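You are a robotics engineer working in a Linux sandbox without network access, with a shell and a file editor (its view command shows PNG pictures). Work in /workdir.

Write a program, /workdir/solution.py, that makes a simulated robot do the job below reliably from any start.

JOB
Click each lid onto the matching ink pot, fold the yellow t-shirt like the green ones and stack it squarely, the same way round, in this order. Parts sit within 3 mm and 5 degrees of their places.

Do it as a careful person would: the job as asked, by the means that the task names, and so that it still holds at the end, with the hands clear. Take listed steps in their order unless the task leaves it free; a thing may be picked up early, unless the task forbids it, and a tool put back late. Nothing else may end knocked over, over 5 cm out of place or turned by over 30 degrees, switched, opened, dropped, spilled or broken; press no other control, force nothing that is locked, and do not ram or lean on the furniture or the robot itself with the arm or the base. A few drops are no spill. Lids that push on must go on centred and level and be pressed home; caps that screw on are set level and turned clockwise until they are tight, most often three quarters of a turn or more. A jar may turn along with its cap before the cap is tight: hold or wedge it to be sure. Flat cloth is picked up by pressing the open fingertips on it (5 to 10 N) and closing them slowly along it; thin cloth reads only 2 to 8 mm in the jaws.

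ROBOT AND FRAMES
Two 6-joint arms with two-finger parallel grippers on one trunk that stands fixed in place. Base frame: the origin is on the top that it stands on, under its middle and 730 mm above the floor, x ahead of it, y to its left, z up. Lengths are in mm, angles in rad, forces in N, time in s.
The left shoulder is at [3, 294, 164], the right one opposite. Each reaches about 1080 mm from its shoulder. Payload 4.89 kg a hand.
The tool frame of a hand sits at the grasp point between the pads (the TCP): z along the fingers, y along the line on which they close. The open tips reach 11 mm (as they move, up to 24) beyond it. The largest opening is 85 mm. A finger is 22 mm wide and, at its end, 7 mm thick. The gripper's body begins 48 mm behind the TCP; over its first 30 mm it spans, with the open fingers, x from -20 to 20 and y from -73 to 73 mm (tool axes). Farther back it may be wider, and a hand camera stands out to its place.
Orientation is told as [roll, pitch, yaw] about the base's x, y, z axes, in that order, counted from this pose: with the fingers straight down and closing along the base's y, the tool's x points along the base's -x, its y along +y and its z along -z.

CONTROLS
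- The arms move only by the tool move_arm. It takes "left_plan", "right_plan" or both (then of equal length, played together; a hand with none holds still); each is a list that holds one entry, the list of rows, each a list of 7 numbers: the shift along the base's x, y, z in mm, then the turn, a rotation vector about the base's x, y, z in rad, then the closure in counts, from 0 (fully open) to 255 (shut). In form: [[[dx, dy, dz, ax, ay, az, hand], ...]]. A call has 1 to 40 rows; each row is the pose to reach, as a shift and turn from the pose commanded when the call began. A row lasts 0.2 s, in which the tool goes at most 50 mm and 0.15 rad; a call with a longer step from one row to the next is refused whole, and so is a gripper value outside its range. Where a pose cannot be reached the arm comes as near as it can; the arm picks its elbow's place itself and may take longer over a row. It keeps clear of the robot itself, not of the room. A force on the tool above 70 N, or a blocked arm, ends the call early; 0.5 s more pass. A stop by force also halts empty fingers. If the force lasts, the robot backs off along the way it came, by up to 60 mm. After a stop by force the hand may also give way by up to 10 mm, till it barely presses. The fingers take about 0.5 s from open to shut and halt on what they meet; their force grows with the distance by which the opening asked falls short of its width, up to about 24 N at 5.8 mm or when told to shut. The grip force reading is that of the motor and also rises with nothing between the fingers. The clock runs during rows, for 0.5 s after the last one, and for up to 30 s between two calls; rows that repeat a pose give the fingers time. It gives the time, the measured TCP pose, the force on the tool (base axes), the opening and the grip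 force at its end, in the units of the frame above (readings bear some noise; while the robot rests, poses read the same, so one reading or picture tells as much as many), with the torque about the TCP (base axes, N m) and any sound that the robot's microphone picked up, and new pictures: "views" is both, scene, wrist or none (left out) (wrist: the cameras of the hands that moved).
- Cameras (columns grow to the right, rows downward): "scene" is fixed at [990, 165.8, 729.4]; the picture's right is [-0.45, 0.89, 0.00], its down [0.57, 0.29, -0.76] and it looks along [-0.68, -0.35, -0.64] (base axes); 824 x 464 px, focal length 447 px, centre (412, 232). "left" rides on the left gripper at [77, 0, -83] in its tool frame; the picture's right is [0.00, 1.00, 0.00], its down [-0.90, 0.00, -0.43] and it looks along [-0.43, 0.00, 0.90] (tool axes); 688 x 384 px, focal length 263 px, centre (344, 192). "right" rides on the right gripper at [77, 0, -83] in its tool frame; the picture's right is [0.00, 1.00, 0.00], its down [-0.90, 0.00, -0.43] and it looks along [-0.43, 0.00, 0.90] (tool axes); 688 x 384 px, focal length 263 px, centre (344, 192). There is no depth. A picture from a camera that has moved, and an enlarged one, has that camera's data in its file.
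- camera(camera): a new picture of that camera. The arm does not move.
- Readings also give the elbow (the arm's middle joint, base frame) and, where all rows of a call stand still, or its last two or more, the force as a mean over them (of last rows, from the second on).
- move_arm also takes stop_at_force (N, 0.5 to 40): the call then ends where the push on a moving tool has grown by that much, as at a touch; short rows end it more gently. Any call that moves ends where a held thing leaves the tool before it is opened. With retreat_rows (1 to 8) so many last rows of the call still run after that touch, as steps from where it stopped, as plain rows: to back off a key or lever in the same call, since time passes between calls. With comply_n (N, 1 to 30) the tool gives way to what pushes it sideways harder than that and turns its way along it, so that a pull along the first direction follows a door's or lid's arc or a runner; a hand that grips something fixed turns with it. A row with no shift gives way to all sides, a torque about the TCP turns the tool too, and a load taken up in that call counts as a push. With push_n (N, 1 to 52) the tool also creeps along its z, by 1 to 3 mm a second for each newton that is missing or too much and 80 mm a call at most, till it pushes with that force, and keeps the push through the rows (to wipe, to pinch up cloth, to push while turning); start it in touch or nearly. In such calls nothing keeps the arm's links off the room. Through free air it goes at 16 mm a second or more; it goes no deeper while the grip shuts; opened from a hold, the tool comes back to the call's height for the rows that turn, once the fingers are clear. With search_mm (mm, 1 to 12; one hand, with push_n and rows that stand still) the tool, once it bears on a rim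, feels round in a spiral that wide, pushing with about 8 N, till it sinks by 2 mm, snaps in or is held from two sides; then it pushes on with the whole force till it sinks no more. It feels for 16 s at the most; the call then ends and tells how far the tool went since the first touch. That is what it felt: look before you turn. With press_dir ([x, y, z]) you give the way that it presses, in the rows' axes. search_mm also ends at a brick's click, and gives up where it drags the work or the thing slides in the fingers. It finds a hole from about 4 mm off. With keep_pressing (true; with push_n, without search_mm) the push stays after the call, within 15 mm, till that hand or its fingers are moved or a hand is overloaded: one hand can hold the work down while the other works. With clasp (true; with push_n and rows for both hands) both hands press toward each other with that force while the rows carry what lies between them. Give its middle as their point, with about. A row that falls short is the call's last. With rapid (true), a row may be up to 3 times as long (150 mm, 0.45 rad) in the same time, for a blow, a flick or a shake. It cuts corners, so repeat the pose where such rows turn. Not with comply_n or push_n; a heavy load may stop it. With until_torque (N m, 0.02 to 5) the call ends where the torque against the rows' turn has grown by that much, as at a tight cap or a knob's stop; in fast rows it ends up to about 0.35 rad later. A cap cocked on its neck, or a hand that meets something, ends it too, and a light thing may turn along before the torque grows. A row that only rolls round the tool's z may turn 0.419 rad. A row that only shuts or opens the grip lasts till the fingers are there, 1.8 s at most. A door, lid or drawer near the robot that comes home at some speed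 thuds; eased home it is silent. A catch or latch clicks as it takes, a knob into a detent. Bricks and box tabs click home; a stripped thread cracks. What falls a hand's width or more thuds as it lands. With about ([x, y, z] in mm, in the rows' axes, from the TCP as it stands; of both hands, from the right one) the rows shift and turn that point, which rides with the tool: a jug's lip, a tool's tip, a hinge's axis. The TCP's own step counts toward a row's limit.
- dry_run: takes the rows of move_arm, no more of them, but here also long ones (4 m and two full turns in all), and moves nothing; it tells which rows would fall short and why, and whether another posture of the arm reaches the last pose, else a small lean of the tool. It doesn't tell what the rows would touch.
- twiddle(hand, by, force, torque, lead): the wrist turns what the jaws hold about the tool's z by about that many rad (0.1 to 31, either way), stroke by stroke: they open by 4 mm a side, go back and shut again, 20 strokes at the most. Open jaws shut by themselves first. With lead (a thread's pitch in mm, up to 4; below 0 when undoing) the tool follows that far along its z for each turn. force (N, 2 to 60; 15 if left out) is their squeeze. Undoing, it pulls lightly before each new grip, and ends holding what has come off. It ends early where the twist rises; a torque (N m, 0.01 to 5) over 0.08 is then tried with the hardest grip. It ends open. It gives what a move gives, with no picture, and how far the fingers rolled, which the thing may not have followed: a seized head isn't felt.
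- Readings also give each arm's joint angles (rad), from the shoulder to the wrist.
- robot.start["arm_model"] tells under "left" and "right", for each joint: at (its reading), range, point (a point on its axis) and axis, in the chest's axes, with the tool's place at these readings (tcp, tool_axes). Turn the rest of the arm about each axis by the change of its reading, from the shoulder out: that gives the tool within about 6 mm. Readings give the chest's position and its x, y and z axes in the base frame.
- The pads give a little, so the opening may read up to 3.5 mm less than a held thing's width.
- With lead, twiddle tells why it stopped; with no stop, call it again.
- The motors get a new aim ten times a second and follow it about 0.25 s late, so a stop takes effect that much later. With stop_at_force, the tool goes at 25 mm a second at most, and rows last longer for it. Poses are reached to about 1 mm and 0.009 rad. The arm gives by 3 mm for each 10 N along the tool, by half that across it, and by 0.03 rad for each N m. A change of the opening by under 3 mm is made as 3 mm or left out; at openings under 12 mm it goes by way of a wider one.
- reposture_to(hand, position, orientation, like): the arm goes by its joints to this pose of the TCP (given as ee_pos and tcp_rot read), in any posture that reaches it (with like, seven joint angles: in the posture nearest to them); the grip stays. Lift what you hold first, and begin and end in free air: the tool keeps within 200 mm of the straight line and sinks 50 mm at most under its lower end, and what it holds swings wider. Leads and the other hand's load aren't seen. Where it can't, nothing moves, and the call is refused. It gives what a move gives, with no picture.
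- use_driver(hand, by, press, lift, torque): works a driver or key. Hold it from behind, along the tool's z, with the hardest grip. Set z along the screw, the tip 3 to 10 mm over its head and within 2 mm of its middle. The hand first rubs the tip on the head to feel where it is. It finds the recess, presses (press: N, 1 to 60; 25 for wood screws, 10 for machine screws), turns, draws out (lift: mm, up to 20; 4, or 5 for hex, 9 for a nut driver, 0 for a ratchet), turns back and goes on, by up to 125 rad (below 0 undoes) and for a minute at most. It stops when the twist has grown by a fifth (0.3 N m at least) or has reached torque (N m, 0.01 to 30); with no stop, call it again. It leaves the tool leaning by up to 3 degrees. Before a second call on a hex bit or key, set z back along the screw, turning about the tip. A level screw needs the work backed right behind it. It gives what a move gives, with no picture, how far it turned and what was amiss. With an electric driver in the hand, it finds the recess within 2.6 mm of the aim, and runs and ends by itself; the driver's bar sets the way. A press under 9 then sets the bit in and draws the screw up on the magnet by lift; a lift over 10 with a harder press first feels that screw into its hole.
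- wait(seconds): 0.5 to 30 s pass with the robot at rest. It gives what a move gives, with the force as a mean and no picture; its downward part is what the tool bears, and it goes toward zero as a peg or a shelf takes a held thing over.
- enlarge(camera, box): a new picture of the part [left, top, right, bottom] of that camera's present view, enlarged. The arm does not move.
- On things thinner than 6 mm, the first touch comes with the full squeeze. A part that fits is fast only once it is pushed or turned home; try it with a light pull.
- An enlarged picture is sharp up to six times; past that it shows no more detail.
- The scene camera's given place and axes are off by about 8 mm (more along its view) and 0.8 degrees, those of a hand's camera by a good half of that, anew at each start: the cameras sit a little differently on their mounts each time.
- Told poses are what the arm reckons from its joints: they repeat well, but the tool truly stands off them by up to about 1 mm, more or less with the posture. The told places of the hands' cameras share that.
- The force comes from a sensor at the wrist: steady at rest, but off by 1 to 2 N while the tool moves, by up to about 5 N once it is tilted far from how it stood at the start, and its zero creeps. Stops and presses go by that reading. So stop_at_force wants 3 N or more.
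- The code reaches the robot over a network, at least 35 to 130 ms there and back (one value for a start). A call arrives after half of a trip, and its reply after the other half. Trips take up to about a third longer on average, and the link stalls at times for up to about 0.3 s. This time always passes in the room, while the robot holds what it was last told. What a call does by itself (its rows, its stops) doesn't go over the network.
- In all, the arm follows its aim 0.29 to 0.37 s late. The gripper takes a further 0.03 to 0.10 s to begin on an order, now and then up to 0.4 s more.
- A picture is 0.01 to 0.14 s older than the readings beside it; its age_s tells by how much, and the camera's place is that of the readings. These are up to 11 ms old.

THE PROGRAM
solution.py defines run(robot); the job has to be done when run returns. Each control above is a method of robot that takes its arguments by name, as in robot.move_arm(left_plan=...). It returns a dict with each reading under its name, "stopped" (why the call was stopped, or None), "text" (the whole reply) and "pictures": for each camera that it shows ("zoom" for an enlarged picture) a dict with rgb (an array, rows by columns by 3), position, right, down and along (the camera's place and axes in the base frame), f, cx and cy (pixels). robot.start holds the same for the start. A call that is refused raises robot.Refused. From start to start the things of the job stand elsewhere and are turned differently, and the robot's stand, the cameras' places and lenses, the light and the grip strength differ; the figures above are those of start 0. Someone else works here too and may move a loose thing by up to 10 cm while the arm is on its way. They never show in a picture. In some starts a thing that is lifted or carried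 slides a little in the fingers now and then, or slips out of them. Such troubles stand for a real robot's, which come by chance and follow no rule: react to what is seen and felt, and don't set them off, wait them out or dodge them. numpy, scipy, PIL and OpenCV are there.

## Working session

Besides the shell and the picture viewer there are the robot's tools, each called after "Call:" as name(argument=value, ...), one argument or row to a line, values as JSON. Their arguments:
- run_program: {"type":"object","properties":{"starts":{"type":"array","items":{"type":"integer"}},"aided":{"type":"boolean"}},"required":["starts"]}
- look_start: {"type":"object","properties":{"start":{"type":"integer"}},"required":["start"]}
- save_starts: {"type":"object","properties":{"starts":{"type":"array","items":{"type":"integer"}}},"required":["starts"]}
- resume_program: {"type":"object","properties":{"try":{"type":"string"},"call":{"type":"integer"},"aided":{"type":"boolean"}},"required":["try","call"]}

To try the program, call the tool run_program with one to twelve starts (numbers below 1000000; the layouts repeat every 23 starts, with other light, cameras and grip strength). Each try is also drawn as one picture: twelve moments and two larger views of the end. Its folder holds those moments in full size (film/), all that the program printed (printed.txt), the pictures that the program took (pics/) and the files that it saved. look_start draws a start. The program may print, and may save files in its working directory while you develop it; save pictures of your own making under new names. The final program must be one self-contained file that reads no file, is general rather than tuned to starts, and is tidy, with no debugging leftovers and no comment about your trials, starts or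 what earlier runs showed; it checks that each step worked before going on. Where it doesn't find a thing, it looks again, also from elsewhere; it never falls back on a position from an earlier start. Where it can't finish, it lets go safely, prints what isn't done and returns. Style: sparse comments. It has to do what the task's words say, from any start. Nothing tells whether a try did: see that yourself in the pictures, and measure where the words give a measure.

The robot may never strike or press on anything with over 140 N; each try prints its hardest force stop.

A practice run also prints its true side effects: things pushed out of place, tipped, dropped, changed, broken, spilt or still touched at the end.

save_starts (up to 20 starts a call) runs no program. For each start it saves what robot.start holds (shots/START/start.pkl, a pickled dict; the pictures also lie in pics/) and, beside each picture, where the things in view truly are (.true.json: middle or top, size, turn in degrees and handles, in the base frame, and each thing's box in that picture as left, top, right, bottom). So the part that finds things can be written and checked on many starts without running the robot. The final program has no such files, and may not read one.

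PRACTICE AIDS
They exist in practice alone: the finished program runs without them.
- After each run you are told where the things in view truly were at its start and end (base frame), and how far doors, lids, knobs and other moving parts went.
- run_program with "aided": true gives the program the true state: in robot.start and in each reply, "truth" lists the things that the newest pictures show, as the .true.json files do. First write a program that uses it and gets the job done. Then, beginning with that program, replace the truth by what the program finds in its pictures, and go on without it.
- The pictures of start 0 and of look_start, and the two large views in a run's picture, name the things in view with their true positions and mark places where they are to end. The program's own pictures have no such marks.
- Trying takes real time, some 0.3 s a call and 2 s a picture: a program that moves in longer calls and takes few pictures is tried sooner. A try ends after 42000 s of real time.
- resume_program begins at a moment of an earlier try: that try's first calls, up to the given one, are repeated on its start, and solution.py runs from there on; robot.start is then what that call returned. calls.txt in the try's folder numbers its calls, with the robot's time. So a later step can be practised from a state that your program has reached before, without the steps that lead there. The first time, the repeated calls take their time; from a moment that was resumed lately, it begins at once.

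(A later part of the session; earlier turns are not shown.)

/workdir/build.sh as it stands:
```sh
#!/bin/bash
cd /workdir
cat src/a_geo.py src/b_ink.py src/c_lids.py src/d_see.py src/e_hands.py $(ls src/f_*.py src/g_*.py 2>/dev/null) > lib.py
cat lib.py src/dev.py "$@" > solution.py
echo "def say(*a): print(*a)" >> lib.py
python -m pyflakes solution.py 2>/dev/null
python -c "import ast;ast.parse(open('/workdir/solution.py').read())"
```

```bash
cd /workdir; cat src/f_shirt.py; cat src/x8.py; cat src/xdev.py src/dev.py src/x6.py
```

```text
# ---------------------------------------------------------------- the shirt's ways

def lay_ways(picks, facing, end, angle, over, hang, span, skews=(0, 0), flap=0.0):
    """Two hands' stops that lift the cloth by two points and draw it out over the table toward an end.

    With over, the hands go on across where the cloth lay. With a flap, they stay so high until just before the end."""
    d, middle = level(angle), at(np.mean(picks, 0), 0)
    later = facing + wrap(angle + np.pi * (not over) - facing)
    apart = min(norm(picks[0] - picks[1]) / 2, span / 2 - 40)
    run = hang + 55
    last = [(run - 95, flap + 8, 0.3), (run - 28, flap, 0.3), (run - 10, 0.6 * flap, 0.4)] if flap else []
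    ways = []
    for pick, skew in zip(picks, skews):
        side, sign = np.sign((pick - middle) @ level(facing + np.pi / 2)), 1 if over else -1
        first, across = side * level(facing + np.pi / 2), side * level(later + np.pi / 2)
        mid = (facing + later) / 2
        ways.append([stop(pick, 0, facing + skew), stop((pick + middle + apart * first) / 2, 0.45 * hang, facing + skew / 2),
                     stop((middle + end - run * d) / 2 + side * apart * level(mid + np.pi / 2), hang + 20, mid, 0.15 * sign),
                     stop(end - run * d + apart * across, hang + 30, later, 0.3 * sign),
                     *(stop(end + (s - run) * d + span / 2 * across, z, later, t * sign) for s, z, t in
                       ((0, hang + 30, 0.3), (35, hang - 5, 0.3), (110, hang - 55, 0.3), *last, (run, 12, 0.6)))])
    return ways


def drag_ways(picks, inward, distance):
    """Stops that draw the cloth over the table by an edge."""
    return [[stop(p - u * distance * inward, z, heading(inward), t) for u, z, t in ((0, 0, 0), (0.1, 16, -0.2), (0.8, 16, -0.4), (1, 8, -0.6))]
            for p in picks]


def sleeve_ways(lie, cuffs):
    """Stops that draw both sleeves out flat."""
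    ways = []
    for s in (1, -1):
        facing = heading(-s * lie.left)
        start, end = (p - 28 * s * lie.left + 10 * lie.down for p in (cuffs[s], lie.spot(s * CUFF[0], CUFF[1])))
        ways.append([stop(start, 0, facing), stop(start, 12, facing, -0.15), stop(end, 8, facing, -0.45)])
    return ways


def side_ways(lie, s, cuff, hem, z, skews=(0, 0)):
    """Stops that fold one side in."""
    ways = []
    for p, height, skew in zip((cuff - 32 * s * lie.left + 10 * lie.down, hem - 26 * s * lie.left - 16 * lie.down), (z, 11.0), skews):
        reach = s * lie.local(p)[0] - HALF
        way = np.array(arc(p, p - (2 * reach - 2) * s * lie.left, heading(-s * lie.left), 0.75 * reach + 6, height, 0.6))
        ways.append(way + np.outer(np.linspace(skew, 0.6 * skew, len(way)), [0, 0, 0, 1, 0]))
    return ways


def half_ways(lie, ends, half, slide):
    """Stops that take the strip by its hem, draw it on by some mm, and bring the hem to the shoulders."""
    ways = []
    for s in (1, -1):
        pick, start, end = (lie.spot(s * (half - 27), down) for down in (ends[s] - 32, ends[s] - 32 + slide, 44 + slide))
        way = arc(start, end, lie.angle + np.pi, 135, 24, 0.6)
        ways.append([stop(pick, 0, way[0][3]), way[0] + [0, 0, 14, 0, 0], *way[1:]] if slide else way)
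    return ways


def stack_ways(lie, length, half, goal, top):
    """Stops that take the folded shirt by its shoulders and lay it over, its neck to come where some axes begin."""
    hang, later, ways = length - 29, lie.angle + wrap(goal.angle + np.pi - lie.angle), []
    for s in (1, -1):
        pick = lie.spot(s * (half - 27), 37.0)
        end = goal.spot(-s * (half - 27), LAND)
        up = pick + 0.6 * hang * lie.down
        ways.append([stop(pick, 0, lie.angle, -0.2), stop(pick + 0.25 * hang * lie.down, 0.62 * hang, lie.angle, -0.1),
                     stop(up, hang + top + 25, lie.angle),
                     *(stop(end + u * goal.down, top + z, later, t) for u, z, t in (
                         (hang + 4, hang + 25, 0), (hang - 10, hang - 4, 0.1), (0.5 * hang, 0.72 * hang + 10, 0.3),
                         (0.15 * hang, 0.36 * hang + 14, 0.4), (0, 17, 0.1)))])
    return ways


class Table:
    """Where cloth may lie: on and behind the mat, clear of the pile, the pots and the robot."""

    def __init__(self, mat, pots):
        middle, angle, self.length, self.width = mat
        angle += np.pi / 2 if level(angle + np.pi / 2) @ (middle - BASES["right"] / 2) > 0 else -np.pi / 2
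        self.axes, self.pots, self.front, self.pile = Lie(middle, angle), np.array(pots).reshape(-1, 3), self.width / 2, None

    def things(self, shift=0.0):
        """The pots and the pile, this perhaps shifted, as capsules."""
        pile, z = self.pile, self.pile.top / 2
        across = np.linspace(-1, 1, 5) * (pile.width / 2 - z + 5)
        ends = [np.vstack([pile.lie.spot(across, 0 * across + s * (pile.length / 2 - z + 7)) + shift + z * Z,
                           self.pots * [1, 1, 0] + (21 + s) * Z]) for s in (1, -1)]
        return *ends, np.r_[[z] * 5, [22.0] * len(self.pots)]

    def clearance(self, points):
        across, ahead = self.axes.local(points)
        spare = [self.front - 8 - ahead, ahead + self.width / 2 + 260, self.length / 2 + 35 - across, self.length / 2 + 60 + across,
                 self.pile.distance(points) - 20, norm(points[..., :2]) - 75]
        spare += [norm((points - base)[..., :2]) - 100 for base in BASES.values()]
        spare += [norm((points - pot)[..., :2]) - 50 for pot in self.pots]
        return np.min(spare, 0)

    def places(self, shape, grips, turns):
        """Lies in which a shape is clear and both arms are likely to reach some points, the best first."""
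        offsets = np.stack(np.meshgrid(np.arange(-160, 181, 10.0), np.arange(-260, 121, 10.0)), -1).reshape(-1, 2)
        middles = self.axes.spot(*offsets.T)
        found = []
        for angle in self.axes.angle + np.array(turns):
            lie = Lie(-shape[:, 1].mean() * level(angle), angle)
            spare = self.clearance(middles[:, None] + lie.spot(*shape.T)).min(1)
            points = (middles[:, None] + lie.spot(*grips.T))[..., :2]
            reach = np.stack([norm(points - base[:2]) for base in BASES.values()] + [norm(points) + 60])
            cost = (np.maximum(20 - spare, 0) / 18) ** 2 + ((np.maximum(360 - reach, 0) / 110) ** 2).sum(0).max(1)
            cost += ((np.maximum(reach[:2] - 780, 0) / 160) ** 2).sum(0).max(1)
            cost[spare < -2] = np.inf
            for _ in range(3):
                k = cost.argmin()
                if np.isfinite(cost[k]):
                    found.append((cost[k], Lie(middles[k] + lie.neck, angle)))
                cost[norm(middles - middles[k]) < 45] = np.inf
        return sorted(found, key=lambda place: place[0])

    def within_reach(self, tip, outward, middle):
        """A free spot that both hands reach, to which a short drag draws a tip out of a heap."""
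        spots = self.axes.spot(*np.mgrid[-400:400:10.0, -400:300:10.0].reshape(2, -1))
        reach = [norm((spots - base)[:, :2]) for base in BASES.values()]
        excess = np.max([np.max(reach, 0) - 880, 310 - np.min(reach, 0), 60 - self.clearance(spots), 290 - norm(spots - middle)], 0)
        return spots[np.argmin(norm(spots - tip - 60 * outward) + 5 * np.maximum(excess, 0))]

    def brink(self, lie, beyond):
        """Where the middle line of some axes passes the table's edge by so many mm."""
        return lie.spot(0, (self.front + beyond - self.axes.local(lie.neck)[1]) / (lie.down @ self.axes.down))


def both_sides(points):
    points = along(np.array(points, float), np.arange(0, len(points) - 0.9, 1 / 3))
    return np.vstack([points, points * [-1, 1]])

SPAN, TRIES = 425, 6
def quick(robot):
    A = Arms(Spy(robot))
    t = truth(robot.start, 'ink pot strip')[0]
    S = Shirt(A, [np.array(t['centre']) + 52 * k * level(np.radians(t['yaw'] - 90)) for k in range(-2, 3)])
    S.choose_goals = lambda: 0
    S.survey()
    return A, S
def to_T(S, z=100):
    T = S.table; ax = T.axes
    sh = S.look(420, 130, 12.0, tag='heap')
    tip, outward, _ = max(sh.tips(), key=lambda t: t[0] @ (ax.left + 1.5 * ax.down))
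    radial = heading(tip - sh.middle)
    first = radial + np.radians(-65)
    pick = tip - 12 * level(radial + 0.1) - 4 * level(first)
    goal = T.within_reach(tip, outward, sh.middle); goal = goal + 20 * unit(ax.spot(100, 40) - goal)
    last = first + 0.6 * wrap(heading(goal - sh.middle) - radial)
    p1 = pick + 0.15 * (goal - pick)
    way = [stop(pick, 0, first), stop(p1, 0.8 * z, first), stop((p1 + goal) / 2, z, (first + last) / 2), stop(goal, 12, last)]
    g = S.ready([(0, S.plan([way], opening=30, sweep=0))])
    if g.take():
        g.move(step=25)
    g.release(34); S.spot = (goal + sh.middle) / 2
    sh = S.look(450, 170, 8.0, tag='drag')
    tips = sh.tips()
    a = min(tips, key=lambda t: norm(t[0] - goal - 20 * unit(goal - sh.middle)))
    b = max((t for t in tips if norm(t[0] - a[0]) > 220), key=lambda t: unit(t[0] - a[0]) @ ax.down)
    devpair(S, (a, b), 0)
    picks = [a[0] - 15 * a[1], b[0] - 24 * b[1]]
    cuffpass(S, picks, heading(picks[0] - picks[1]) - np.pi / 2, T.front - 60, 0)
def cuffpass(S, picks, facing, E, flap):
    ax = S.table.axes
    g = S.ready([(2 * abs(a) + 2 * abs(b), S.plan(lay_ways(picks, facing, ax.spot(30, E), ax.angle, True, 325, 450, (a, b), flap), opening=34, sweep=0, inward=0.3, slide=15))
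                 for a in (0, 0.6, -0.6) for b in (0, 0.7, -0.7)])
    S.hang_and_lay(g, 450)
def body_of(S, tag):
    sh = S.look(tag=tag); b = Body(sh)
    say('body', round(b.fit, 2), b.collar, round(b.length), b.print, round((b.cuff[1] - b.cuff[-1]) @ b.lie.left), sh.area)
    return sh, b
def drag(S, picks, inward, profile, step=16):
    g = S.ready([(0, S.plan([[stop(p - u * inward, z, heading(inward), t) for u, z, t in ((0, 0, 0), *profile)] for p in picks], inward=0.2, strict=1.0))])
    if g.take():
        g.move(step=step)
    g.release(); S.spot = S.spot - profile[-1][0] * inward * 0.8
def back(S, b, profile, step=16):
    lie = b.square
    drag(S, [b.hem[s] - 24 * s * lie.left - 24 * lie.down for s in (1, -1)], -lie.down, profile, step)
def low(d, z=16):
    return ((0.1 * d, z, -0.2), (0.8 * d, z, -0.4), (d, 8, -0.6))
def forward(S, sh, b, d):
    lie = b.square; across, down = lie.local(sh.points * [1, 1, 0])
    drag(S, [lie.spot(s * 105, down[np.abs(across - s * 105) < 8].min() + 24) for s in (1, -1)], lie.down, low(d))
def run(robot):
    n = start_no()
    try:
        A, S = quick(robot); T = S.table
        to_T(S, 50 if n < 50 else 120)
        sh, b = body_of(S, 'T')
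        if n in (48, 36):
            cuffpass(S, [b.cuff[s] - 18 * s * b.lie.left + 6 * b.lie.down for s in (1, -1)], b.lie.angle + np.pi, T.front + (5 if n == 48 else 20), 135)
            sh, b = body_of(S, 'edge'); back(S, b, low(150)); body_of(S, 'back')
        else:
            back(S, b, {2: low(270), 71: low(270), 82: low(270, 45), 59: low(150), 25: ((20, 50, -0.1), (130, 130, -0.2), (220, 80, -0.4), (270, 8, -0.6)),
                        13: ((20, 60, -0.1), (90, 150, -0.2), (160, 150, -0.3), (175, 8, -0.6))}[n], 32 if n == 71 else 16)
            sh, b = body_of(S, 'back')
            forward(S, sh, b, 150); sh, b = body_of(S, 'fwd')
            if n == 59:
                back(S, b, low(150)); body_of(S, 'back')
    except Exception:
        import traceback
        say(traceback.format_exc()[-700:])
    say('end t=%.0f' % A.last['time_s'])
N = [0]
def devlook(self, tag, pic, shirt):
    N[0] += 1
    t = truth(self.arms.robot.last_camera, 'yellow')
    keep('v_%02d%s' % (N[0], tag), pic, t)
    self.last_truth = t and t[0]
    say('look', N[0], tag, 't=%.0f' % self.arms.last['time_s'], shirt and shirt.cut, t and {k: v for k, v in t[0].items() if k in ('own_corners', 'lies_open', 'neck', 'top_z')})
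def devpeek(self, tag, spot, half=260):
    N[0] += 1
    peek(self.arms, '%02d%s' % (N[0], tag), spot, half)
def devpile(self, p):
    t = truth(self.arms.robot.last_camera, 'folded green')
    say('pile', p and (p.lie.neck[:2], round(np.degrees(p.lie.angle), 1), round(p.length), round(p.width), p.cut), [(x['centre'][:2], x['yaw'] - 90) for x in t])
def devtruth(self, tag):
    r = self.arms.robot.camera(camera='scene')
    g, y = truth(r, 'folded green'), truth(r, 'yellow')
    if g and y:
        t = max(g, key=lambda x: x['centre'][2]); l = Lie(t['centre'], np.radians(t['yaw'] - 90))
        say('truth', tag, 'corners', np.array(l.local(np.array(y[0]['corners']))).T.round().tolist(), 'neck', np.array(l.local(np.array(y[0]['neck']))), 'top', y[0]['top_z'], [(x['centre'][:2], x['yaw'] - 90) for x in g])
CHEAT = False
def devpair(self, pair, attempt):
    t = getattr(self, 'last_truth', None)
    if t:
        oc = np.array(t['own_corners'])
        say('pair', [['hem0', 'hem1', 'cuff2', 'cuff3'][norm((oc - p[0])[:, :2]).argmin()] + ':%.0f' % norm((oc - p[0])[:, :2]).min() for p in pair], 'apart', round(norm(pair[0][0] - pair[1][0])))
    return pair
class Spy:
    def __init__(s, robot): s.r = robot; s.last_camera = {}
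    def __getattr__(s, k): return getattr(s.r, k)
    def camera(s, **k):
        s.last_camera = s.r.camera(**k); return s.last_camera


import time, pickle, os
T0 = time.time()
LOG = open('log.txt', 'w')
def say(*a):
    print('[%.0f]' % (time.time() - T0), *a, file=LOG, flush=True)
def keep(name, pic, extra=None):
    pickle.dump((pic, extra), open(name + '.pkl', 'wb'))
def snap(name, pic):
    return
    cv2.imwrite(name + '.png', pic['rgb'][..., ::-1])
def truth(reply, name):
    return [x for x in reply.get('truth') or [] if name in x['name']]
def start_no():
    return int(os.getcwd().split('start')[-1].split('_')[0])
def odd(r):
    return [l[:150] for l in r['text'].split('\n') if not any(k in l for k in ('_ee_pos', '_rot', '_force', '_torque', '_width', 'joint angles', 'joints allow', 'elbow:', 'chest', 'time_s', 'mean force'))]
np.set_printoptions(precision=1, suppress=True, linewidth=200)
def _truth(self, name):
    r = self.robot.camera(camera='scene') if self.robot.start.get('truth') else {}
    t = truth(r, name)
    return t[0] if t else None
def _err(self, colour, top, normal):
    t = _truth(self, colour + ' pot lid')
    return t and (top - 5.5 * normal - t['centre'], t['tilt'])
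def _perr(self, k, rim):
    t = _truth(self, 'ink pot strip')
    return t and (rim - t['centre'] - 52 * (k - 2) * level(np.radians(t['yaw'] - 90)), t['tilt'])
Arms.err, Arms.perr = _err, _perr
def snap2(name, pic):
    cv2.imwrite(name + '.png', pic['rgb'][..., ::-1])
def ytruth(A, tag=''):
    r = A.robot.camera(camera='scene')
    snap2('s_' + tag, r['pictures']['scene'])
    t = truth(r, 'yellow')
    if t:
        t = t[0]
        say('truth', tag, 't=%.0f' % A.last['time_s'], {k: v for k, v in t.items() if k in ('own_corners', 'lies_open', 'neck', 'top_z', 'size', 'yaw')})
        return t
def look(A, tag, spot, distance=570, hands=HANDS, z=5.0, radius=230):
    hand = A.view(at(spot, 0), distance, hands, radius=radius)
    r = A.robot.camera(camera=hand)
    pic = corrected(r['pictures'][hand], A.mount[hand])
    pic['robot'] = robot_pixels(A, hand, pic)
    t = truth(r, 'yellow')
    keep('v_' + tag, pic, t)
    say('look', tag, hand, 't=%.0f' % A.last['time_s'], t and {k: v for k, v in t[0].items() if k in ('own_corners', 'lies_open', 'neck', 'top_z')})
    return find_shirt(pic, spot, z=z), t and t[0]
def peek(A, tag, spot, half=260):
    pic = A.robot.camera(camera='scene')['pictures']['scene']
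    pic = corrected(pic, np.zeros(8)); spot = np.array(spot, float)
    size = np.clip(pic['f'] * half / ((spot - pic['position']) @ pic['along']), 40, 230) * np.array([824 / 464, 1])
    m = np.clip(project(pic, spot), size, [824, 464] - size)
    snap2('z_' + tag, A.robot.enlarge(camera='scene', box=[int(v) for v in (*(m - size), *(m + size))])['pictures']['zoom'])

SPAN, TRIES = 425, 6
def run(robot):
    global BEYOND, FLAP
    n = start_no()
    if n in (4, 21, 9): BEYOND, FLAP = -15.0, 0.0
    if n in (12, 22, 20): BEYOND = 5.0
    try:
        A = Arms(Spy(robot)); P = Pots(A); P.survey()
        S = Shirt(A, list(P.pots.values())); S.survey()
        body = S.spread()
        S.stack(S.fold_half(S.fold_sides(body), body.lie))
    except Exception:
        import traceback
        say(traceback.format_exc()[-700:])
    say('end t=%.0f' % A.last['time_s'])
```

```bash
cd /workdir; cat src/g_job.py
```

```text
# ---------------------------------------------------------------- the shirt

FLAT = both_sides([*SHAPE, (0, HEM[1])])
HUNG = both_sides([(0, 0), (250, 0), (250, 45), (180, 75), (180, 400), (0, 400)])
HALF, PILE_TOP = 94.0, 42.0
LAND, BEYOND, FLAP = 62.0, 22.0, 135.0


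def cheapest(choices, enough=1.5):
    """The best of some (extra cost, function that plans a pinch), which are tried in their order."""
    best, least = None, np.inf
    for extra, plan in sorted(choices, key=lambda choice: choice[0]):
        if least < extra + enough or np.isinf(extra):
            break
        choice = plan()
        if choice.cost + extra < least:
            best, least = choice, choice.cost + extra
    return best, least


class Shirt:
    def __init__(self, arms, pots):
        self.arms, self.pots = arms, pots
        self.table = self.spot = self.held = None
        self.goals = []

    def plan(self, ways, shift=0.0, **options):
        return partial(pinch, self.arms, self.table.things(shift), *ways, **options)

    def ready(self, choices):
        """Brings the hands over the cloth for the best of some pinches that they can do; gives that pinch or None."""
        for _ in range(4):
            grip, cost = cheapest(choices)
            say('ready', cost)  # dev
            if grip is None or grip.approach():
                return grip
        return None

    # looking

    def picture(self, spot, distance, radius, hands=HANDS):
        hand = self.arms.view(at(spot, 0), distance, hands, radius=radius) or "scene"
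        pic = self.arms.picture(hand)
        return {**pic, "robot": robot_pixels(self.arms, hand, pic)}

    def look(self, distance=570, radius=230, z=5.0, tag=''):
        """The shirt's outline, seen whole if that can be done."""
        best = None
        for attempt in range(4):
            pic = self.picture(self.spot, distance + 40 * attempt, radius + 25 * attempt, HANDS[::1 if attempt % 2 else -1])
            shirt = find_shirt(pic, self.spot, z=z)
            devlook(self, tag, pic, shirt)  # dev
            if shirt is None:
                seen = find_shirt(self.arms.picture("scene"), self.table.axes.neck, 650, 15.0)
                self.spot = self.table.axes.spot(350 * (attempt - 1), -150) if seen is None else seen.middle
                continue
            self.spot = shirt.middle
            best = shirt if best is None or shirt.cut < best.cut else best
            if best.cut < 25:
                break
        if best is None:
            raise Unfinished("the yellow shirt was not found")
        return best

    def look_pile(self, *spots):
        for spot in spots:
            for distance in (470, 540):
                pile = find_pile(self.picture(spot, distance, 150, HANDS[::-1]), spot, 330, PILE_TOP)
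                devpile(self, pile)  # dev
                if pile is None:
                    break
                spot = pile.lie.neck
                if pile.cut < 25 and abs(pile.length - HEM[1] / 2) < 30 and abs(pile.width / 2 - HALF) < 20:
                    self.table.pile = pile
                    return pile
        raise Unfinished("the pile of green shirts was not found")

    def survey(self):
        scene = self.arms.picture("scene")
        mat = find_mat(scene)
        spots = [at(spot, 0) for spot in ((450, -250), (450, 200), (250, -600))]
        spot = mat.middle if mat else spots.pop(0)
        for _ in range(4):
            pic = self.picture(spot, 560, 270)
            mat = find_mat(pic, spot)
            if mat and norm(mat.middle - spot) < 70:
                break
            spot = mat.middle if mat else spots.pop(0) if spots else spot
        else:
            raise Unfinished("the table could not be made out")
        self.table = table = Table(rectangle(mat.outline), self.pots)
        _, inner, outer = find_edges(pic, table.axes, table.width / 2)
        table.front = inner + np.clip(outer - inner, 10, 60)
        say('table', table.axes.neck, np.degrees(table.axes.angle), table.length, table.width, inner, outer)  # dev
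        self.look_pile(*(table.axes.spot(*spot) for spot in ((-350, 90), (-350, -200), (0, 0), (350, 0))))
        seen = find_shirt(scene, table.axes.neck, 650, 30.0)
        self.spot = seen.middle if seen else table.axes.spot(-350, -200)
        self.choose_goals()

    def choose_goals(self):
        """Ranks the places at which the shirt could be folded."""
        table = self.table
        turns = np.radians([0, 7, 14, 21, -7])
        places = [(cost + 8 * abs(skew), goal) for skew in turns
                  for cost, goal in table.places(FLAT, both_sides([(200, 125), (135, 420)]), [np.pi - skew])[:2]]
        self.goals = sorted(((cost + self.fold_cost(goal), goal) for cost, goal in places), key=lambda goal: goal[0])
        say('goals', [(round(c, 1), g.neck[:2], round(np.degrees(g.angle - table.axes.angle))) for c, g in self.goals])  # dev

    def fold_cost(self, lie):
        cost = cheapest(self.half_choices(lie, {1: HEM[1], -1: HEM[1]}, HALF))[1]
        for s in (-1, 1):
            if np.isfinite(cost):
                cost += cheapest(self.side_choices(lie, s, lie.spot(s * CUFF[0], CUFF[1]), lie.spot(s * HEM[0], HEM[1]), 14.0), 3)[1]
        return min(cost, 60)

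    # spreading

    def fetch(self, shirt, tip, outward, goal):
        """Drags the shirt a little way by one tip."""
        pick = tip - 20 * outward
        via = (pick + goal) / 2
        for base in BASES.values():
            via = via + max(0.0, 260 - norm((via - base)[:2])) * unit(at(via - base, 0))
        choices = []
        for skew in (0, 0.5, -0.5, 1.0, -1.0):
            first = heading(outward) + np.pi / 2 + skew
            for share in (1, 0.5):
                last = first + share * wrap(heading(goal - shirt.middle) - heading(outward))
                way = [stop(pick, 0, first), stop(pick + 0.15 * (via - pick), 40, first), stop(via, 50, (first + last) / 2), stop(goal, 12, last)]
                choices.append((2 * abs(skew) + 2 * (1 - share), self.plan([way], opening=50, sweep=0)))
        grip = self.ready(choices)
        if grip is None:
            raise Unfinished("the shirt is out of reach")
        if grip.take():
            grip.move(step=25)
            self.spot = grip.tips(grip.hands[0]) + 150 * unit(shirt.middle - grip.tips(grip.hands[0]))
        grip.release(40)

    def hang_and_lay(self, grip, span, leeway=35.0):
        """Lifts, stretches the edge between the hands, and lays the cloth; true if that edge was as wide as thought."""
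        fits = False
        if grip.take() and grip.move({h: way[1:4] for h, way in grip.ways.items()}):
            ways = grip.ways
            out = {h: np.r_[unit(ways[h][4, :2] - ways[OTHER[h]][4, :2]), 0, 0, 0] for h in HANDS}
            grip.move({h: [ways[h][4] + leeway * out[h]] for h in HANDS}, step=5, ramp=1, stop_at_force=3.5)
            width = norm(grip.tips("left") - grip.tips("right"))
            fits = abs(width - span - 10) < leeway
            say('span', width, span)  # dev
            devpeek(self, 'hang', (grip.tips("left") + grip.tips("right")) / 2 - 200 * Z)  # dev
            later = {h: ways[h][4:] + (width - 6 - span) / 2 * out[h] for h in HANDS}
            if not fits and len(ways["left"]) > 8:
                later = {h: np.vstack([way[:3], way[3] * [1, 1, 0.1, 1, 2]]) for h, way in later.items()}
            if grip.holding() and grip.move({h: way[:3] for h, way in later.items()}, step=18):
                grip.move({h: way[3:] for h, way in later.items()}, step=26)
            self.held = [at(grip.tips(h), 0) for h in HANDS]
            self.spot = at(np.mean([way[[1, -1], :2] for way in later.values()], (0, 1)), 0)
        grip.release()
        return fits

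    def by_cuffs(self, picks, facing):
        """Lays the shirt toward the table's edge, so that the part above its cuffs hangs over it and unfolds."""
        grip = self.ready([(cost + 3 * abs(skew), self.plan(
            lay_ways(picks, facing, self.table.brink(goal, BEYOND), goal.angle + np.pi, True, 325, 450, (0, skew), FLAP),
            opening=46, sweep=0, inward=0.3)) for cost, goal in self.goals for skew in (0, 0.7, -0.7)])
        if grip:
            self.hang_and_lay(grip, 450)
        return bool(grip)

    def by_edge(self, picks, facing, over, span, leeway, **options):
        """Lays the shirt out by any two points, if it can toward where it is to be folded."""
        aside = self.table.places(HUNG, both_sides([(span / 2, 20), (span / 2, 380)]), np.arange(-4, 5) * 0.65)
        ends = [(cost, goal.spot(0, HEM[1] - 24), goal.angle) for cost, goal in self.goals if span < 300]
        ends += [(cost + 25 + 4 * abs(wrap(lie.angle - self.table.axes.angle)), lie.neck, lie.angle + np.pi) for cost, lie in aside]
        grip = self.ready([(cost, self.plan(lay_ways(picks, facing, end, angle, over, 415, span), inward=0.3, **options))
                           for cost, end, angle in ends])
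        if grip:
            self.hang_and_lay(grip, span, leeway)
        return bool(grip)

    def by_tips(self, shirt, attempt):
        """Takes a crumpled shirt by two of its tips."""
        axes, tips = self.table.axes, shirt.tips()
        if len(tips) < 2:
            tips = [(p, unit(p - shirt.middle), 0.1) for p in shirt.outline[::20]]
        pair = max(((a, b) for a in tips for b in tips), key=lambda ab: norm(ab[0][0] - ab[1][0]) + 200 * (ab[0][2] + ab[1][2]))
        if self.held:
            first = min(tips, key=lambda tip: norm(tip[0] - self.held[attempt % 2]))
            normal = np.cross(Z, unit(self.held[0] - self.held[1]))
            pair = first, max(tips, key=lambda tip: abs((tip[0] - first[0]) @ normal) + 300 * tip[2])
        pair = sorted(pair, key=lambda tip: -tip[0] @ (axes.left + (1.5 if attempt == 0 else 0.3) * axes.down))
        pair = devpair(self, pair, attempt)  # dev
        picks = [tip - 20 * outward for tip, outward, _ in pair]
        facing = heading(picks[0] - picks[1]) - np.pi / 2
        if norm(picks[0] - picks[1]) > 240:
            if self.by_edge(picks, facing, True, 380, 75, opening=46, sweep=0) if self.held else self.by_cuffs(picks, facing):
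                return
        self.held = None
        tip, outward, _ = pair[0] if attempt == 0 or norm(picks[0] - BASES["left"]) > 880 else pair[1]
        self.fetch(shirt, tip, outward, self.table.within_reach(tip, outward, shirt.middle))

    def draw_back(self, body):
        """Draws the shirt by its hem until it lies as far from the table's edge as it should."""
        lie, axes = body.square, self.table.axes
        goal = min(self.goals, key=lambda goal: goal[0] + 60 * abs(wrap(goal[1].angle - lie.angle)))[1]
        picks = [body.hem[s] - 22 * s * lie.left - 24 * lie.down for s in (1, -1)]
        least = (self.table.brink(lie, -22) - lie.neck) @ lie.down
        wanted = max(least, (goal.neck - lie.neck) @ lie.down)
        if not FLAP: wanted = least = 265  # dev
        say('draw', least, wanted)  # dev
        grip = self.ready([(extra, self.plan(drag_ways(picks, -lie.down, distance), inward=0.2, strict=1.0))
                           for extra, distance in ((0, wanted), (2, (wanted + least) / 2), (4, least))])
        if grip is None:
            return False
        if grip.take():
            grip.move(step=16)
        grip.release()
        self.spot = lie.spot(0, 215 + wanted)
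        return True

    def smooth_sleeves(self, body):
        grip = self.ready([(0, self.plan(sleeve_ways(body.lie, body.cuff)))])
        if grip:
            if grip.take() and grip.move({h: way[1:2] for h, way in grip.ways.items()}):
                grip.move({h: way[2:] for h, way in grip.ways.items()}, step=8, ramp=1, stop_at_force=3.5)
            grip.release()

    def spread(self):
        """Lays the shirt out flat on its front, with its neck away from the robot."""
        axes, smoothed = self.table.axes, False
        for attempt in range(TRIES):
            shirt = self.look(*(() if attempt else (420, 130, 12.0)), tag='spread')
            body = Body(shirt)
            lie = body.lie
            span = (body.cuff[1] - body.cuff[-1]) @ lie.left
            lined = abs(wrap(lie.angle - axes.angle - np.pi)) < 0.6
            say('body', round(body.fit, 2), body.collar, round(body.length), body.print, round(span), shirt.area)  # dev
            if body.fit < 0.86:
                self.by_tips(shirt, attempt)
                continue
            if lined and body.print < 400 and axes.local(body.square.neck)[1] > self.table.front + 15 and self.draw_back(body):
                continue
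            if body.length > 400 and body.print < 400:
                if lined and (span > SPAN or smoothed):
                    return body
                if lined and span > 380:
                    self.smooth_sleeves(body)
                    smoothed = True
                    continue
                if self.by_cuffs([body.cuff[s] - 22 * s * lie.left for s in (1, -1)], lie.angle + np.pi):
                    continue
            lie = body.square
            picks = [body.hem[s] - 18 * s * lie.left - 24 * lie.down for s in (1, -1)]
            if not self.by_edge(picks, lie.angle + np.pi, body.print > 400 or body.length < 400, 284, 35):
                self.by_tips(shirt, attempt)
        raise Unfinished("the shirt could not be spread out")

    # folding

    def side_choices(self, lie, s, cuff, hem, z):
        return [(up / 30 + 2 * abs(a) + 2 * abs(b), self.plan(side_ways(lie, s, cuff, hem - up * lie.down, z, (a, b))))
                for up in (0, 50, 100) for a in (0, 0.6, -0.6) for b in (0, 0.6, -0.6)]

    def half_choices(self, lie, ends, half):
        return [(slide / 30, self.plan(half_ways(lie, ends, half, slide), opening=46, inward=0.3, strict=1.5)) for slide in (0, 50)]

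    def fold_sides(self, body):
        lie = body.lie
        for k, s in enumerate((-1, 1)):
            for _ in range(3):
                grip = self.ready(self.side_choices(lie, s, body.cuff[s], body.hem[s], 12.0 + 6 * k))
                if grip is None:
                    raise Unfinished("a side of the shirt is out of reach")
                held = grip.take()
                if held:
                    grip.move(step=22)
                grip.release()
                shirt = self.look(tag='side')
                edge = shirt.outline * [1, 1, 0]
                across, down = lie.local(edge)
                for side in (1, -1):
                    body.cuff[side] = edge[np.argmax(side * across - 0.25 * down - 999 * (down > 240))]
                    body.hem[side] = edge[np.argmax(side * across + down)]
                if held:
                    break
        return shirt

    def fold_half(self, shirt, lie):
        for _ in range(3):
            lie, length, width = box_of(shirt, lie)
            lie = Lie(lie.spot(0, 8.0), lie.angle)
            across, down = lie.local(shirt.points * [1, 1, 0])
            ends = {s: down[np.abs(across - s * (width / 2 - 27)) < 8].max() for s in (1, -1)}
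            say('strip', length, width, ends)  # dev
            grip = self.ready(self.half_choices(lie, ends, width / 2))
            if grip is None:
                raise Unfinished("the shirt's hem is out of reach")
            held = grip.take(depth=12)
            if held:
                grip.move(step=28)
            grip.release(30)
            if held:
                self.spot = lie.spot(0, 110.0)
                return lie
            shirt = self.look(tag='side')
        raise Unfinished("the shirt's hem could not be gripped")

    # stacking

    def shove_choices(self, start, toward, distance):
        """Ways to slide the pile, from where its middle is, along one of its axes with the open fingertips."""
        pile, choices = self.table.pile, []
        face = start - ((pile.length if abs(toward @ pile.lie.down) > 0.7 else pile.width) / 2 + 6) * toward
        for flip, pitch in ((0, 0.12), (0, 0.3), (0, 0.55), (np.pi, 0.12), (np.pi, 0.3), (np.pi, 0.55), (np.pi, 0.8)):
            r = lean(tool(heading(toward) + flip), toward, pitch)
            p = face - 11 * (np.cos(pitch) + np.sin(pitch)) * toward + (5 + 11 * (np.cos(pitch) + np.sin(pitch))) * Z
            way = np.array([p + u * toward + z * Z for u, z in ((-30, 110), (-22, 0), (distance / 2, 0), (distance, 0), (distance - 25, 110))])
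            for hand in HANDS:
                cost, parking = self.arms.rate(hand, way[None], r)
                choices.append((cost[0] + 6 * abs(pitch - 0.3) + flip / 3, hand, parking[0], way, r))
        return sorted((choice for choice in choices if np.isfinite(choice[0])), key=lambda choice: choice[0])

    def shove(self, shift):
        arms, pile = self.arms, self.table.pile
        toward, distance = unit(shift), norm(shift)
        if distance < 3:
            return
        for _, hand, parking, way, r in self.shove_choices(pile.lie.neck, toward, distance):
            if arms.enter(hand, way[0], r, parking, 0.0) and arms.possible({hand: [(p, r, 0.0) for p in way[1:]]}):
                done = arms.go(hand, (way[1],), step=25) and arms.go(hand, (way[1] + 30 * toward,), step=8) and arms.go(hand, (way[3],), step=16)
                pile.lie = Lie(pile.lie.neck + max(0.0, distance + (arms.pos(hand) - way[3]) @ toward) * toward, pile.lie.angle)
                say('shove', hand, done, shift, arms.force(hand), odd(arms.last))  # dev
                arms.go(hand, (arms.pos(hand) - 22 * toward,), (arms.pos(hand) - 25 * toward + 110 * Z,), step=25)
                if done:
                    return
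                break
        raise Unfinished("the pile could not be moved")

    def stack_plan(self, lie, length, half, shift=0.0):
        pile = self.table.pile
        goal = Lie(pile.lie.spot(0, 8 - (length + 8) / 2) + shift, pile.lie.angle)
        return self.plan(stack_ways(lie, length, half, goal, pile.top), shift, opening=51, inward=0.2, strict=3)

    def bundle(self, lie, z=15.0, tag='half'):
        shirt = self.look(400, 150, z, tag=tag)
        lie, length, width = box_of(shirt, lie)
        say('bundle', length, width)  # dev
        return shirt, Lie(lie.spot(0, 8.0), lie.angle), length - 8, width / 2

    def moves_of_pile(self, shirt, lie, length, half):
        """The two pushes, toward the robot and then sideways, that bring the pile within reach of both hands."""
        pile = self.table.pile
        side = pile.lie.left * np.sign((shirt.middle - pile.lie.neck) @ pile.lie.left)
        best, least = None, np.inf
        for extra, back, over in sorted((u / 130 + v / 70 + (v > 0), v, u) for u in (0, *range(60, 341, 20)) for v in range(0, 181, 30)):
            first, second = -back * pile.lie.down, over * side
            end = pile.lie.neck + first + second
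            others = np.vstack([shirt.outline, BASES["right"] + 110 * RING])
            if extra + 1.5 > least or min(pile.distance(others - first - u * second).min() for u in (0, 0.5, 1)) < 12:
                continue
            cost = extra + self.stack_plan(lie, length, half, first + second)().cost
            for start, shift in ((pile.lie.neck, first), (end - second, second), (end, -second), (end - second, -first)):
                if cost < least and norm(shift) > 0:
                    cost += min((choice[0] for choice in self.shove_choices(start, unit(shift), norm(shift))), default=np.inf) / 2
            if cost < least:
                best, least = (first, second), cost
        say('moves', least, best)  # dev
        if best is None:
            raise Unfinished("both hands cannot reach the pile")
        return best

    def stack(self, lie):
        shirt, lie, length, half = self.bundle(lie)
        home = self.look_pile(self.table.pile.lie.neck).lie.neck
        for shift in self.moves_of_pile(shirt, lie, length, half):
            self.shove(shift)
        pile = self.look_pile(self.table.pile.lie.neck)
        grip = self.ready([(0, self.stack_plan(lie, length, half))])
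        if grip and grip.take(9, 12):
            devpeek(self, 'bite', lie.spot(0, 100.), 170)  # dev
            grip.move({h: way[1:4] for h, way in grip.ways.items()}, step=22)
            devpeek(self, 'carry', (grip.tips('left') + grip.tips('right')) / 2 - 90 * Z, 170)  # dev
            grip.move({h: way[4:] for h, way in grip.ways.items()}, step=16)
            devtruth(self, 'laid')  # dev
        if grip:
            grip.brush()
        self.spot = pile.lie.neck
        self.bundle(pile.lie, pile.top + 15, 'end')
        devtruth(self, 'brushed')  # dev
        for axis in (pile.lie.left, pile.lie.down):
            self.shove(((home - pile.lie.neck) @ axis) * axis)
        self.spot = pile.lie.neck
        self.bundle(pile.lie, pile.top + 15, 'end')
        devtruth(self, 'home')  # dev
        devpeek(self, 'end', pile.lie.neck + 50 * Z, 170)  # dev
```

```bash
cd /workdir/tmp; cat grid.py bt.py mk.py mock.py lg.sh; ls ../runs | tail -30
```

```text
from c4 import *
import glob
def grid(run,starts,skip=0,size=260,half=290,cols=6,pat='v_*.pkl'):
    ims=[]
    for s in starts:
        row=[]
        for f in sorted(glob.glob('../runs/%s_start%d/%s'%(run,s,pat)))[skip:]:
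            pic,t=loadpk(f); P=find_shirt(pic,t['centre'] if t else [480,-280,0],z=50. if 'end' in f else 5.)
            if P is None: continue
            h=160 if any(k in f for k in ('end','half','heap')) else 230 if 'drag' in f else half
            im=cv2.resize(draw(P,half=h,k=2,marks=t['own_corners']+[t['neck']] if t else ()),(size,size),interpolation=cv2.INTER_AREA)
            cv2.putText(im,'%d %s'%(s,f.split('/v_')[-1][:-4]),(3,13),0,.45,(255,255,255),1); row.append(im)
        ims+=row
    while len(ims)%cols: ims.append(0*ims[0])
    cv2.imwrite('a.png',np.vstack([np.hstack(ims[i:i+cols]) for i in range(0,len(ims),cols)]))
if __name__=='__main__':
    grid(sys.argv[1],eval('[%s]'%sys.argv[2]),**eval('dict(%s)'%(sys.argv[3] if len(sys.argv)>3 else '')))
from c4 import *
import glob
for f in sorted(glob.glob('../runs/031_*/v_*[Tkd].pkl')+glob.glob('../runs/030_*/v_*T.pkl')+glob.glob('../runs/023_start[12]*/v_0[4-7]*.pkl')):
    pic,t=loadpk(f)
    if not t or t['centre'][2]<0: continue
    b=Body(find_shirt(pic,t['centre']))
    if b.fit>0.8: print(f[8:-4].replace('_start','/').replace('v_',''),'%.2f hid %.0f top %.0f span %.0f pr %.0f ang %.0f'%(b.fit,b.hidden,b.top,b.span,b.print,np.degrees(b.lie.angle)),np.round(b.lie.local(at(t['neck'],0))),end=' | ')
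from pl import *
import lib, time
from types import SimpleNamespace as NS
np.set_printoptions(precision=0,suppress=True,linewidth=200)
T0=time.time(); lib.DRAG=190; lib.SPAN=425; lib.TRIES=6
lib.odd=lambda r:''
for k in 'devpeek devtruth devpile'.split(): setattr(lib,k,lambda *a:0)
lib.devpair=lambda s,p,a:p
def say(*a):
    if a[0]=='ready': print('%.1f'%a[1],end=' ',flush=True)
    elif a[0] in ('moves','draw'): print(a[0],*[np.round(x,1) if np.ndim(x)==0 else np.array(x)[:,:2].ravel() for x in a[1:] if x is not None],end=' ')
    elif a[0]=='goals': print(' '.join('%s@%s/%d'%x for x in a[1][:4]))
lib.say=say
Mock.dry_run=lambda s,**k:{'text':''}
def patch(poly):
    grid=plan_grid(poly.mean(0),(400,400),CELL,0); m=np.zeros(grid.shape[:2],np.uint8)
    cv2.fillPoly(m,[np.round((poly[:,:2]-grid[0,0,:2])/CELL)[:,::-1].astype(np.int32)],1)
    return Patch(m>0,grid,np.full(m.shape+(3,),200,np.uint8),m>-1)
def sym(lie,pts): pts=np.array(pts,float); pts=np.vstack([pts,pts[::-1]*[-1,1]]); return lie.spot(*pts.T)
def setup(s):
    l=L[s]; A=Arms(Mock(s)); c,a=l['strip']; S=Shirt(A,[c+52*k*level(a) for k in range(-2,3)])
    p=lib.Pile.__new__(lib.Pile); p.lie=Lie(*l['pile']); p.width,p.length,p.top,p.cut=179,215,42.,0
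    S.table=T=Table(l['mat'],S.pots); T.width,T.length=440,550; T.front=250; T.pile=p
    S.look_pile=lambda *a:p
    return A,S,T
if __name__=='__main__':
  for s in eval(sys.argv[1]):
    A,S,T=setup(s); ax=T.axes; t0=time.time()
    print('==',s,ax.neck[:2],end=' ')
    try:
        S.choose_goals(); print('  t%.0f'%(time.time()-t0),end=' ')
        oc=np.array(L[s]['oc']); heap=at(L[s]['heap'],0)
        e=unit(at(oc[2]-oc[3],0)); tip=heap+100*e; goal=T.within_reach(tip,e,heap); print('drag',norm(goal-tip).round(),end=' ')
        print('fetch',end=' '); S.fetch(NS(middle=heap),tip,e,goal)
        b=goal+300*unit(heap-120*e-goal); picks=[goal,b]
        print('cuffs',end=' '); S.by_cuffs(picks,heading(goal-b)-np.pi/2)
        end=np.mean(S.held,0); ang=heading(S.held[0]-S.held[1])+np.pi/2
        Tl=Lie(end,ang); b=Body(patch(sym(Tl,[(0,0), (235, 0), (235, 45), (160, 75), (160, 320), (0, 320)])))
        S.draw_back(b)
        lie=Lie(S.spot-215*b.square.down,b.square.angle); print(lie.neck[:2],np.degrees(wrap(lie.angle-ax.angle)).round(),end=' ')
        body=Body(patch(sym(lie,[(0,4),*SHAPE]))); strip=sym(lie,[(0,4),(44,-8),(96,15),(96,435)])
        seq=[sym(lie,[(0,4),*SHAPE]),strip]+[sym(lie,[(0,4),(44,-8),(96,15),(96,210)])]*3
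        S.look=lambda *a,**k: patch(seq.pop(0))
        print('sides',end=' '); sh=S.fold_sides(body); print('half',end=' '); lie=S.fold_half(sh,lie); S.stack(lie)
    except Exception as e: print('FAIL',repr(e)[:80],end=' ')
    print('t%.0f sim%.0f'%(time.time()-t0,A.last['time_s']))
import sys; sys.path.insert(0,'/workdir')
import pickle, copy, numpy as np
import lib
from lib import *
class Mock:
    class Refused(Exception): pass
    def __init__(s, n):
        s.start = pickle.load(open('/workdir/shots/%d/start.pkl' % n, 'rb')); s.now = {k: v for k, v in s.start.items() if k != 'pictures'}
        s.now['text'] = ''; s.now['stopped'] = None; s.calls = 0; s.minroom = 999
    def move_arm(s, left_plan=None, right_plan=None, **o):
        s.now = dict(s.now); s.calls += 1
        for h, plan in (('left', left_plan), ('right', right_plan)):
            if not plan: continue
            rows = np.array(plan[0]); p0 = np.array(s.now[h + '_ee_pos']); r0 = tool(*s.now[h + '_tcp_rot'][::-1])
            full = np.vstack([np.zeros(7), rows]); R = turn(full[:, 3:6])
            assert norm(np.diff(full[:, :3], axis=0)).max() < 50.01 * (3 if o.get('rapid') else 1), 'step'
            assert norm(rotvec(R[1:] @ R[:-1].transpose(0, 2, 1))).max() < 0.1501 * (3 if o.get('rapid') else 1), 'spin'
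            p = p0 + rows[-1, :3]; r = turn(rows[-1, 3:6]) @ r0
            if 'push_n' in o: p = p - [0, 0, 7]
            q = joints(h, p, r)
            assert np.isfinite(q).all(), 'reach'
            s.now[h + '_ee_pos'] = p; s.now[h + '_tcp_rot'] = Rotation.from_matrix(r @ DOWN).as_euler('xyz')
            s.now[h + '_joint angles'] = np.insert(q, 2, 0); s.now[h + '_grip_width'] = max(3.0, 85 * (1 - rows[-1, 6] / 255))
            n = len(rows)
        s.now['time_s'] += 0.2 * n + 0.6
        return s.now
    def lens(s, h):
        p, r = np.array(s.now[h + '_ee_pos']), tool(*s.now[h + '_tcp_rot'][::-1])
        return {"position": p + r @ CAM_AT, "right": r[:, 1], "along": r @ [-np.sin(CAM_TILT), 0, np.cos(CAM_TILT)],
                "down": r @ [-np.cos(CAM_TILT), 0, -np.sin(CAM_TILT)], "f": 263.0, "cx": 344.0, "cy": 192.0, "rgb": np.zeros((384, 688, 3), np.uint8)}
    def camera(s, camera):
        return {'pictures': {camera: s.start['pictures']['scene'] if camera == 'scene' else s.lens(camera)}}
if __name__ == '__main__':
    import time
    for n in (2, 12):
        R = Mock(n); A = Arms(R)
        for spot, d, rad in (([300, -600, 0], 420, 130), ([500, -205, 0], 570, 230), ([400, -205, 0], 570, 230)):
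            t = time.time(); h = A.view(np.array(spot, float), d, radius=rad); pic = A.picture(h); m = covered(A, h, pic)
            print(h, pic['position'].round(), R.now['time_s'], m.mean(), time.time() - t)
    pic = A.picture('scene'); A = Arms(Mock(12)); m = covered(A, 'scene', pic)
    im = pic['rgb'][..., ::-1].copy(); im[m > 0] //= 2; cv2.imwrite('a.png', im)
#!/bin/bash
# lg.sh RUN "pattern" [width]
for d in /workdir/runs/$1_start*; do echo "== ${d##*start}: $(grep -E "$2" $d/log.txt | sed -E "s/^\[[0-9]+\] //; s/array|np.float64//g; s/\(\(\[[^]]*\]\), \(\[[^]]*\]\),//g; s/(\.[0-9][0-9])[0-9]+/\1/g; s/[][{}'()]//g; s/ +/ /g; s/left:|right://g" | tr '\n' ';' | cut -c1-${3:-400})"; done
027_start2
028_start2
029_start0
029_start1
029_start12
029_start13
029_start15
029_start19
029_start2
029_start20
029_start21
029_start22
029_start4
029_start9
030_start13
030_start2
030_start25
030_start36
030_start48
030_start59
030_start71
030_start82
031_start13
031_start2
031_start25
031_start36
031_start48
031_start59
031_start71
031_start82
```

```bash
cd /workdir; ./build.sh src/xdev.py; cd tmp; python grid.py 031 2,71,82,59,25,13 "skip=2,cols=6,size=250"; python bt.py | fold -w 250
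```

```text
023/12/04spread 0.98 hid 130 top 144 span 482 pr 0 ang 183 [  6. 259.] | 023/12/05spread 0.98 hid 131 top 145 span 478 pr 0 ang 183 [  4. 258.] | 023/12/07spread 0.98 hid 16 top 11 span 412 pr 0 ang 18 [4. 3.] | 023/17/04spread 0.96 hid 142 top 156 s
pan 480 pr 0 ang 180 [  7. 259.] | 023/17/05spread 0.97 hid 144 top 158 span 480 pr 0 ang 180 [  7. 259.] | 023/17/07spread 1.00 hid 12 top 11 span 455 pr 0 ang 15 [-1.  7.] | 023/2/04spread 0.96 hid 131 top 145 span 462 pr 0 ang 179 [  9. 262.] | 02
3/2/06spread 0.98 hid 26 top 23 span 396 pr 0 ang 16 [7. 3.] | 023/2/07sleeves 0.98 hid 29 top 23 span 428 pr 0 ang 16 [3. 6.] | 023/20/04spread 0.97 hid 130 top 144 span 455 pr 0 ang 178 [ 14. 260.] | 023/20/05spread 0.97 hid 129 top 143 span 458 pr
 0 ang 178 [ 15. 258.] | 023/20/07spread 0.94 hid 43 top 46 span 409 pr 0 ang 14 [-4. 16.] | 030/13/04T 0.98 hid 95 top 109 span 446 pr 0 ang 186 [-44. 159.] | 030/2/04T 0.98 hid 126 top 140 span 457 pr 0 ang 187 [-51. 147.] | 030/25/04T 0.99 hid 117
 top 131 span 452 pr 12 ang 184 [-32. 209.] | 030/36/04T 0.99 hid 106 top 120 span 465 pr 0 ang 183 [-36. 196.] | 030/48/04T 0.92 hid 134 top 148 span 442 pr 0 ang 180 [-32. 220.] | 030/59/04T 0.98 hid 103 top 117 span 438 pr 0 ang 187 [-57. 146.] | 
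030/71/04T 0.98 hid 91 top 105 span 459 pr 0 ang 182 [-40. 139.] | 030/82/04T 0.98 hid 120 top 134 span 447 pr 0 ang 183 [-47. 225.] | 031/13/04T 0.98 hid 120 top 134 span 460 pr 0 ang 181 [-44. 213.] | 031/13/05T 0.97 hid 121 top 135 span 462 pr 0 a
ng 181 [-46. 216.] | 031/13/06back 0.88 hid 84 top 98 span 444 pr 0 ang 183 [-42. 109.] | 031/13/07fwd 0.88 hid 70 top 84 span 434 pr 0 ang 187 [-18.  97.] | 031/2/04T 0.98 hid 123 top 137 span 449 pr 0 ang 185 [-53. 140.] | 031/2/05T 0.98 hid 123 to
p 137 span 444 pr 0 ang 185 [-53. 140.] | 031/25/04T 0.96 hid 120 top 134 span 463 pr 16 ang 183 [-31. 218.] | 031/25/05T 0.96 hid 121 top 135 span 464 pr 12 ang 183 [-33. 217.] | 031/36/04T 0.97 hid 95 top 109 span 454 pr 0 ang 177 [-34. 184.] | 031
/36/05T 0.97 hid 97 top 111 span 457 pr 0 ang 178 [-31. 184.] | 031/48/04T 0.88 hid 129 top 143 span 425 pr 0 ang 183 [-29. 213.] | 031/48/05T 0.92 hid 128 top 142 span 441 pr 0 ang 182 [-32. 211.] | 031/59/04T 0.95 hid 125 top 139 span 450 pr 0 ang 
181 [-53. 135.] | 031/59/05T 0.94 hid 128 top 142 span 450 pr 0 ang 182 [-53. 139.] | 031/59/06back 0.92 hid 59 top 67 span 439 pr 0 ang 182 [-8. 34.] | 031/71/04T 0.98 hid 99 top 113 span 469 pr 0 ang 181 [-24. 108.] | 031/82/04T 0.97 hid 79 top 93 
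span 473 pr 0 ang 183 [-29. 147.] | 
```

View /workdir/tmp/a.png

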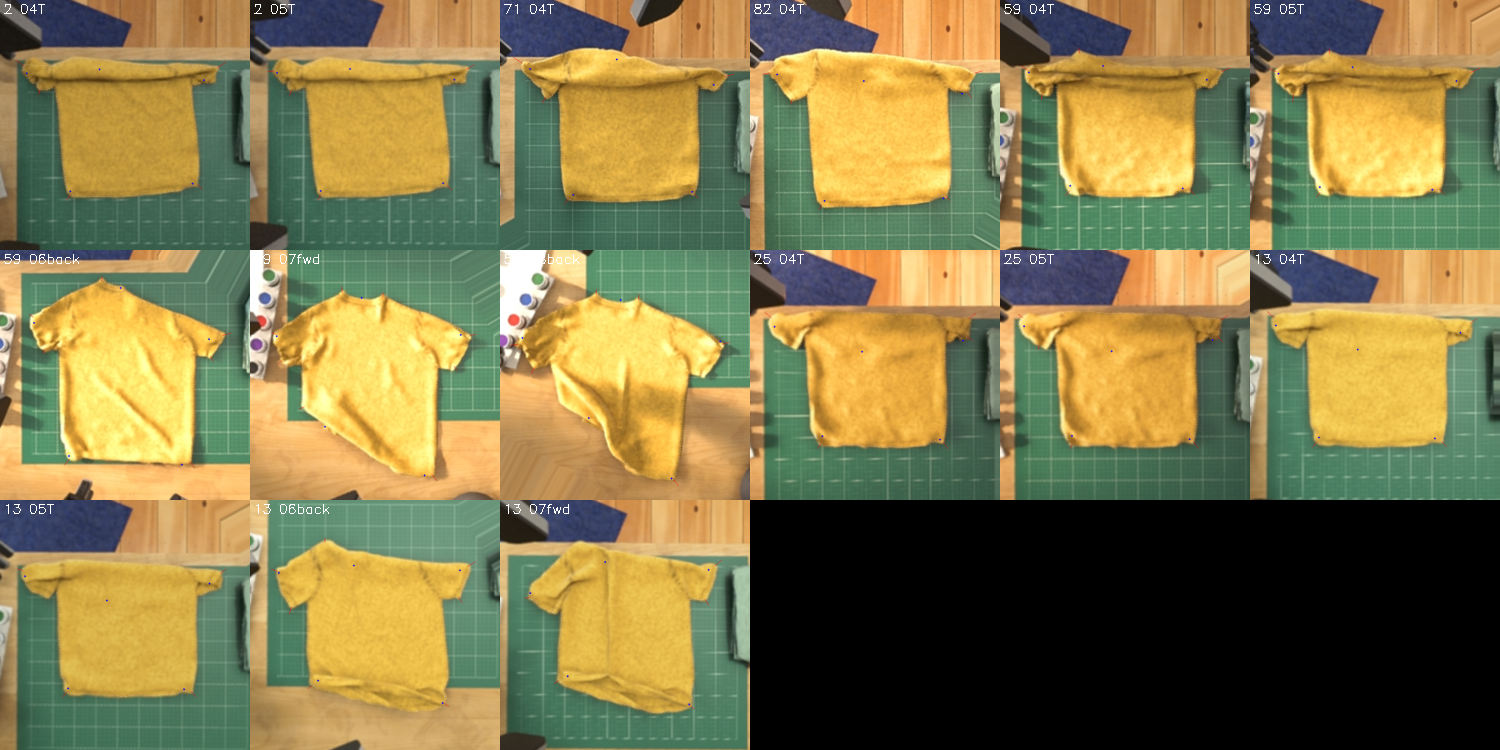

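```bash
cd /workdir/tmp; ls ../runs/031_start*/z_*; python - <<'E'
import cv2,glob,numpy as np
fs=sorted(glob.glob('../runs/031_start*/z_*hang.png'))
ims=[]
for f in fs:
    im=cv2.imread(f); h,w=im.shape[:2]; im=cv2.resize(im[:,w//6:-w//6],(300,int(300*h/(w-2*(w//6)))),interpolation=cv2.INTER_AREA)
    cv2.putText(im,f.split('start')[1][:8],(3,13),0,.45,(255,255,255),1); ims.append(im)
h=min(i.shape[0] for i in ims); ims=[i[:h] for i in ims]
while len(ims)%5: ims.append(0*ims[0])
cv2.imwrite('b.png',np.vstack([np.hstack(ims[i:i+5]) for i in range(0,len(ims),5)]))
E
```

```text
../runs/031_start13/z_03hang.png
../runs/031_start2/z_03hang.png
../runs/031_start25/z_03hang.png
../runs/031_start36/z_03hang.png
../runs/031_start36/z_06hang.png
../runs/031_start48/z_03hang.png
../runs/031_start48/z_06hang.png
../runs/031_start59/z_03hang.png
../runs/031_start71/z_03hang.png
../runs/031_start82/z_03hang.png
```

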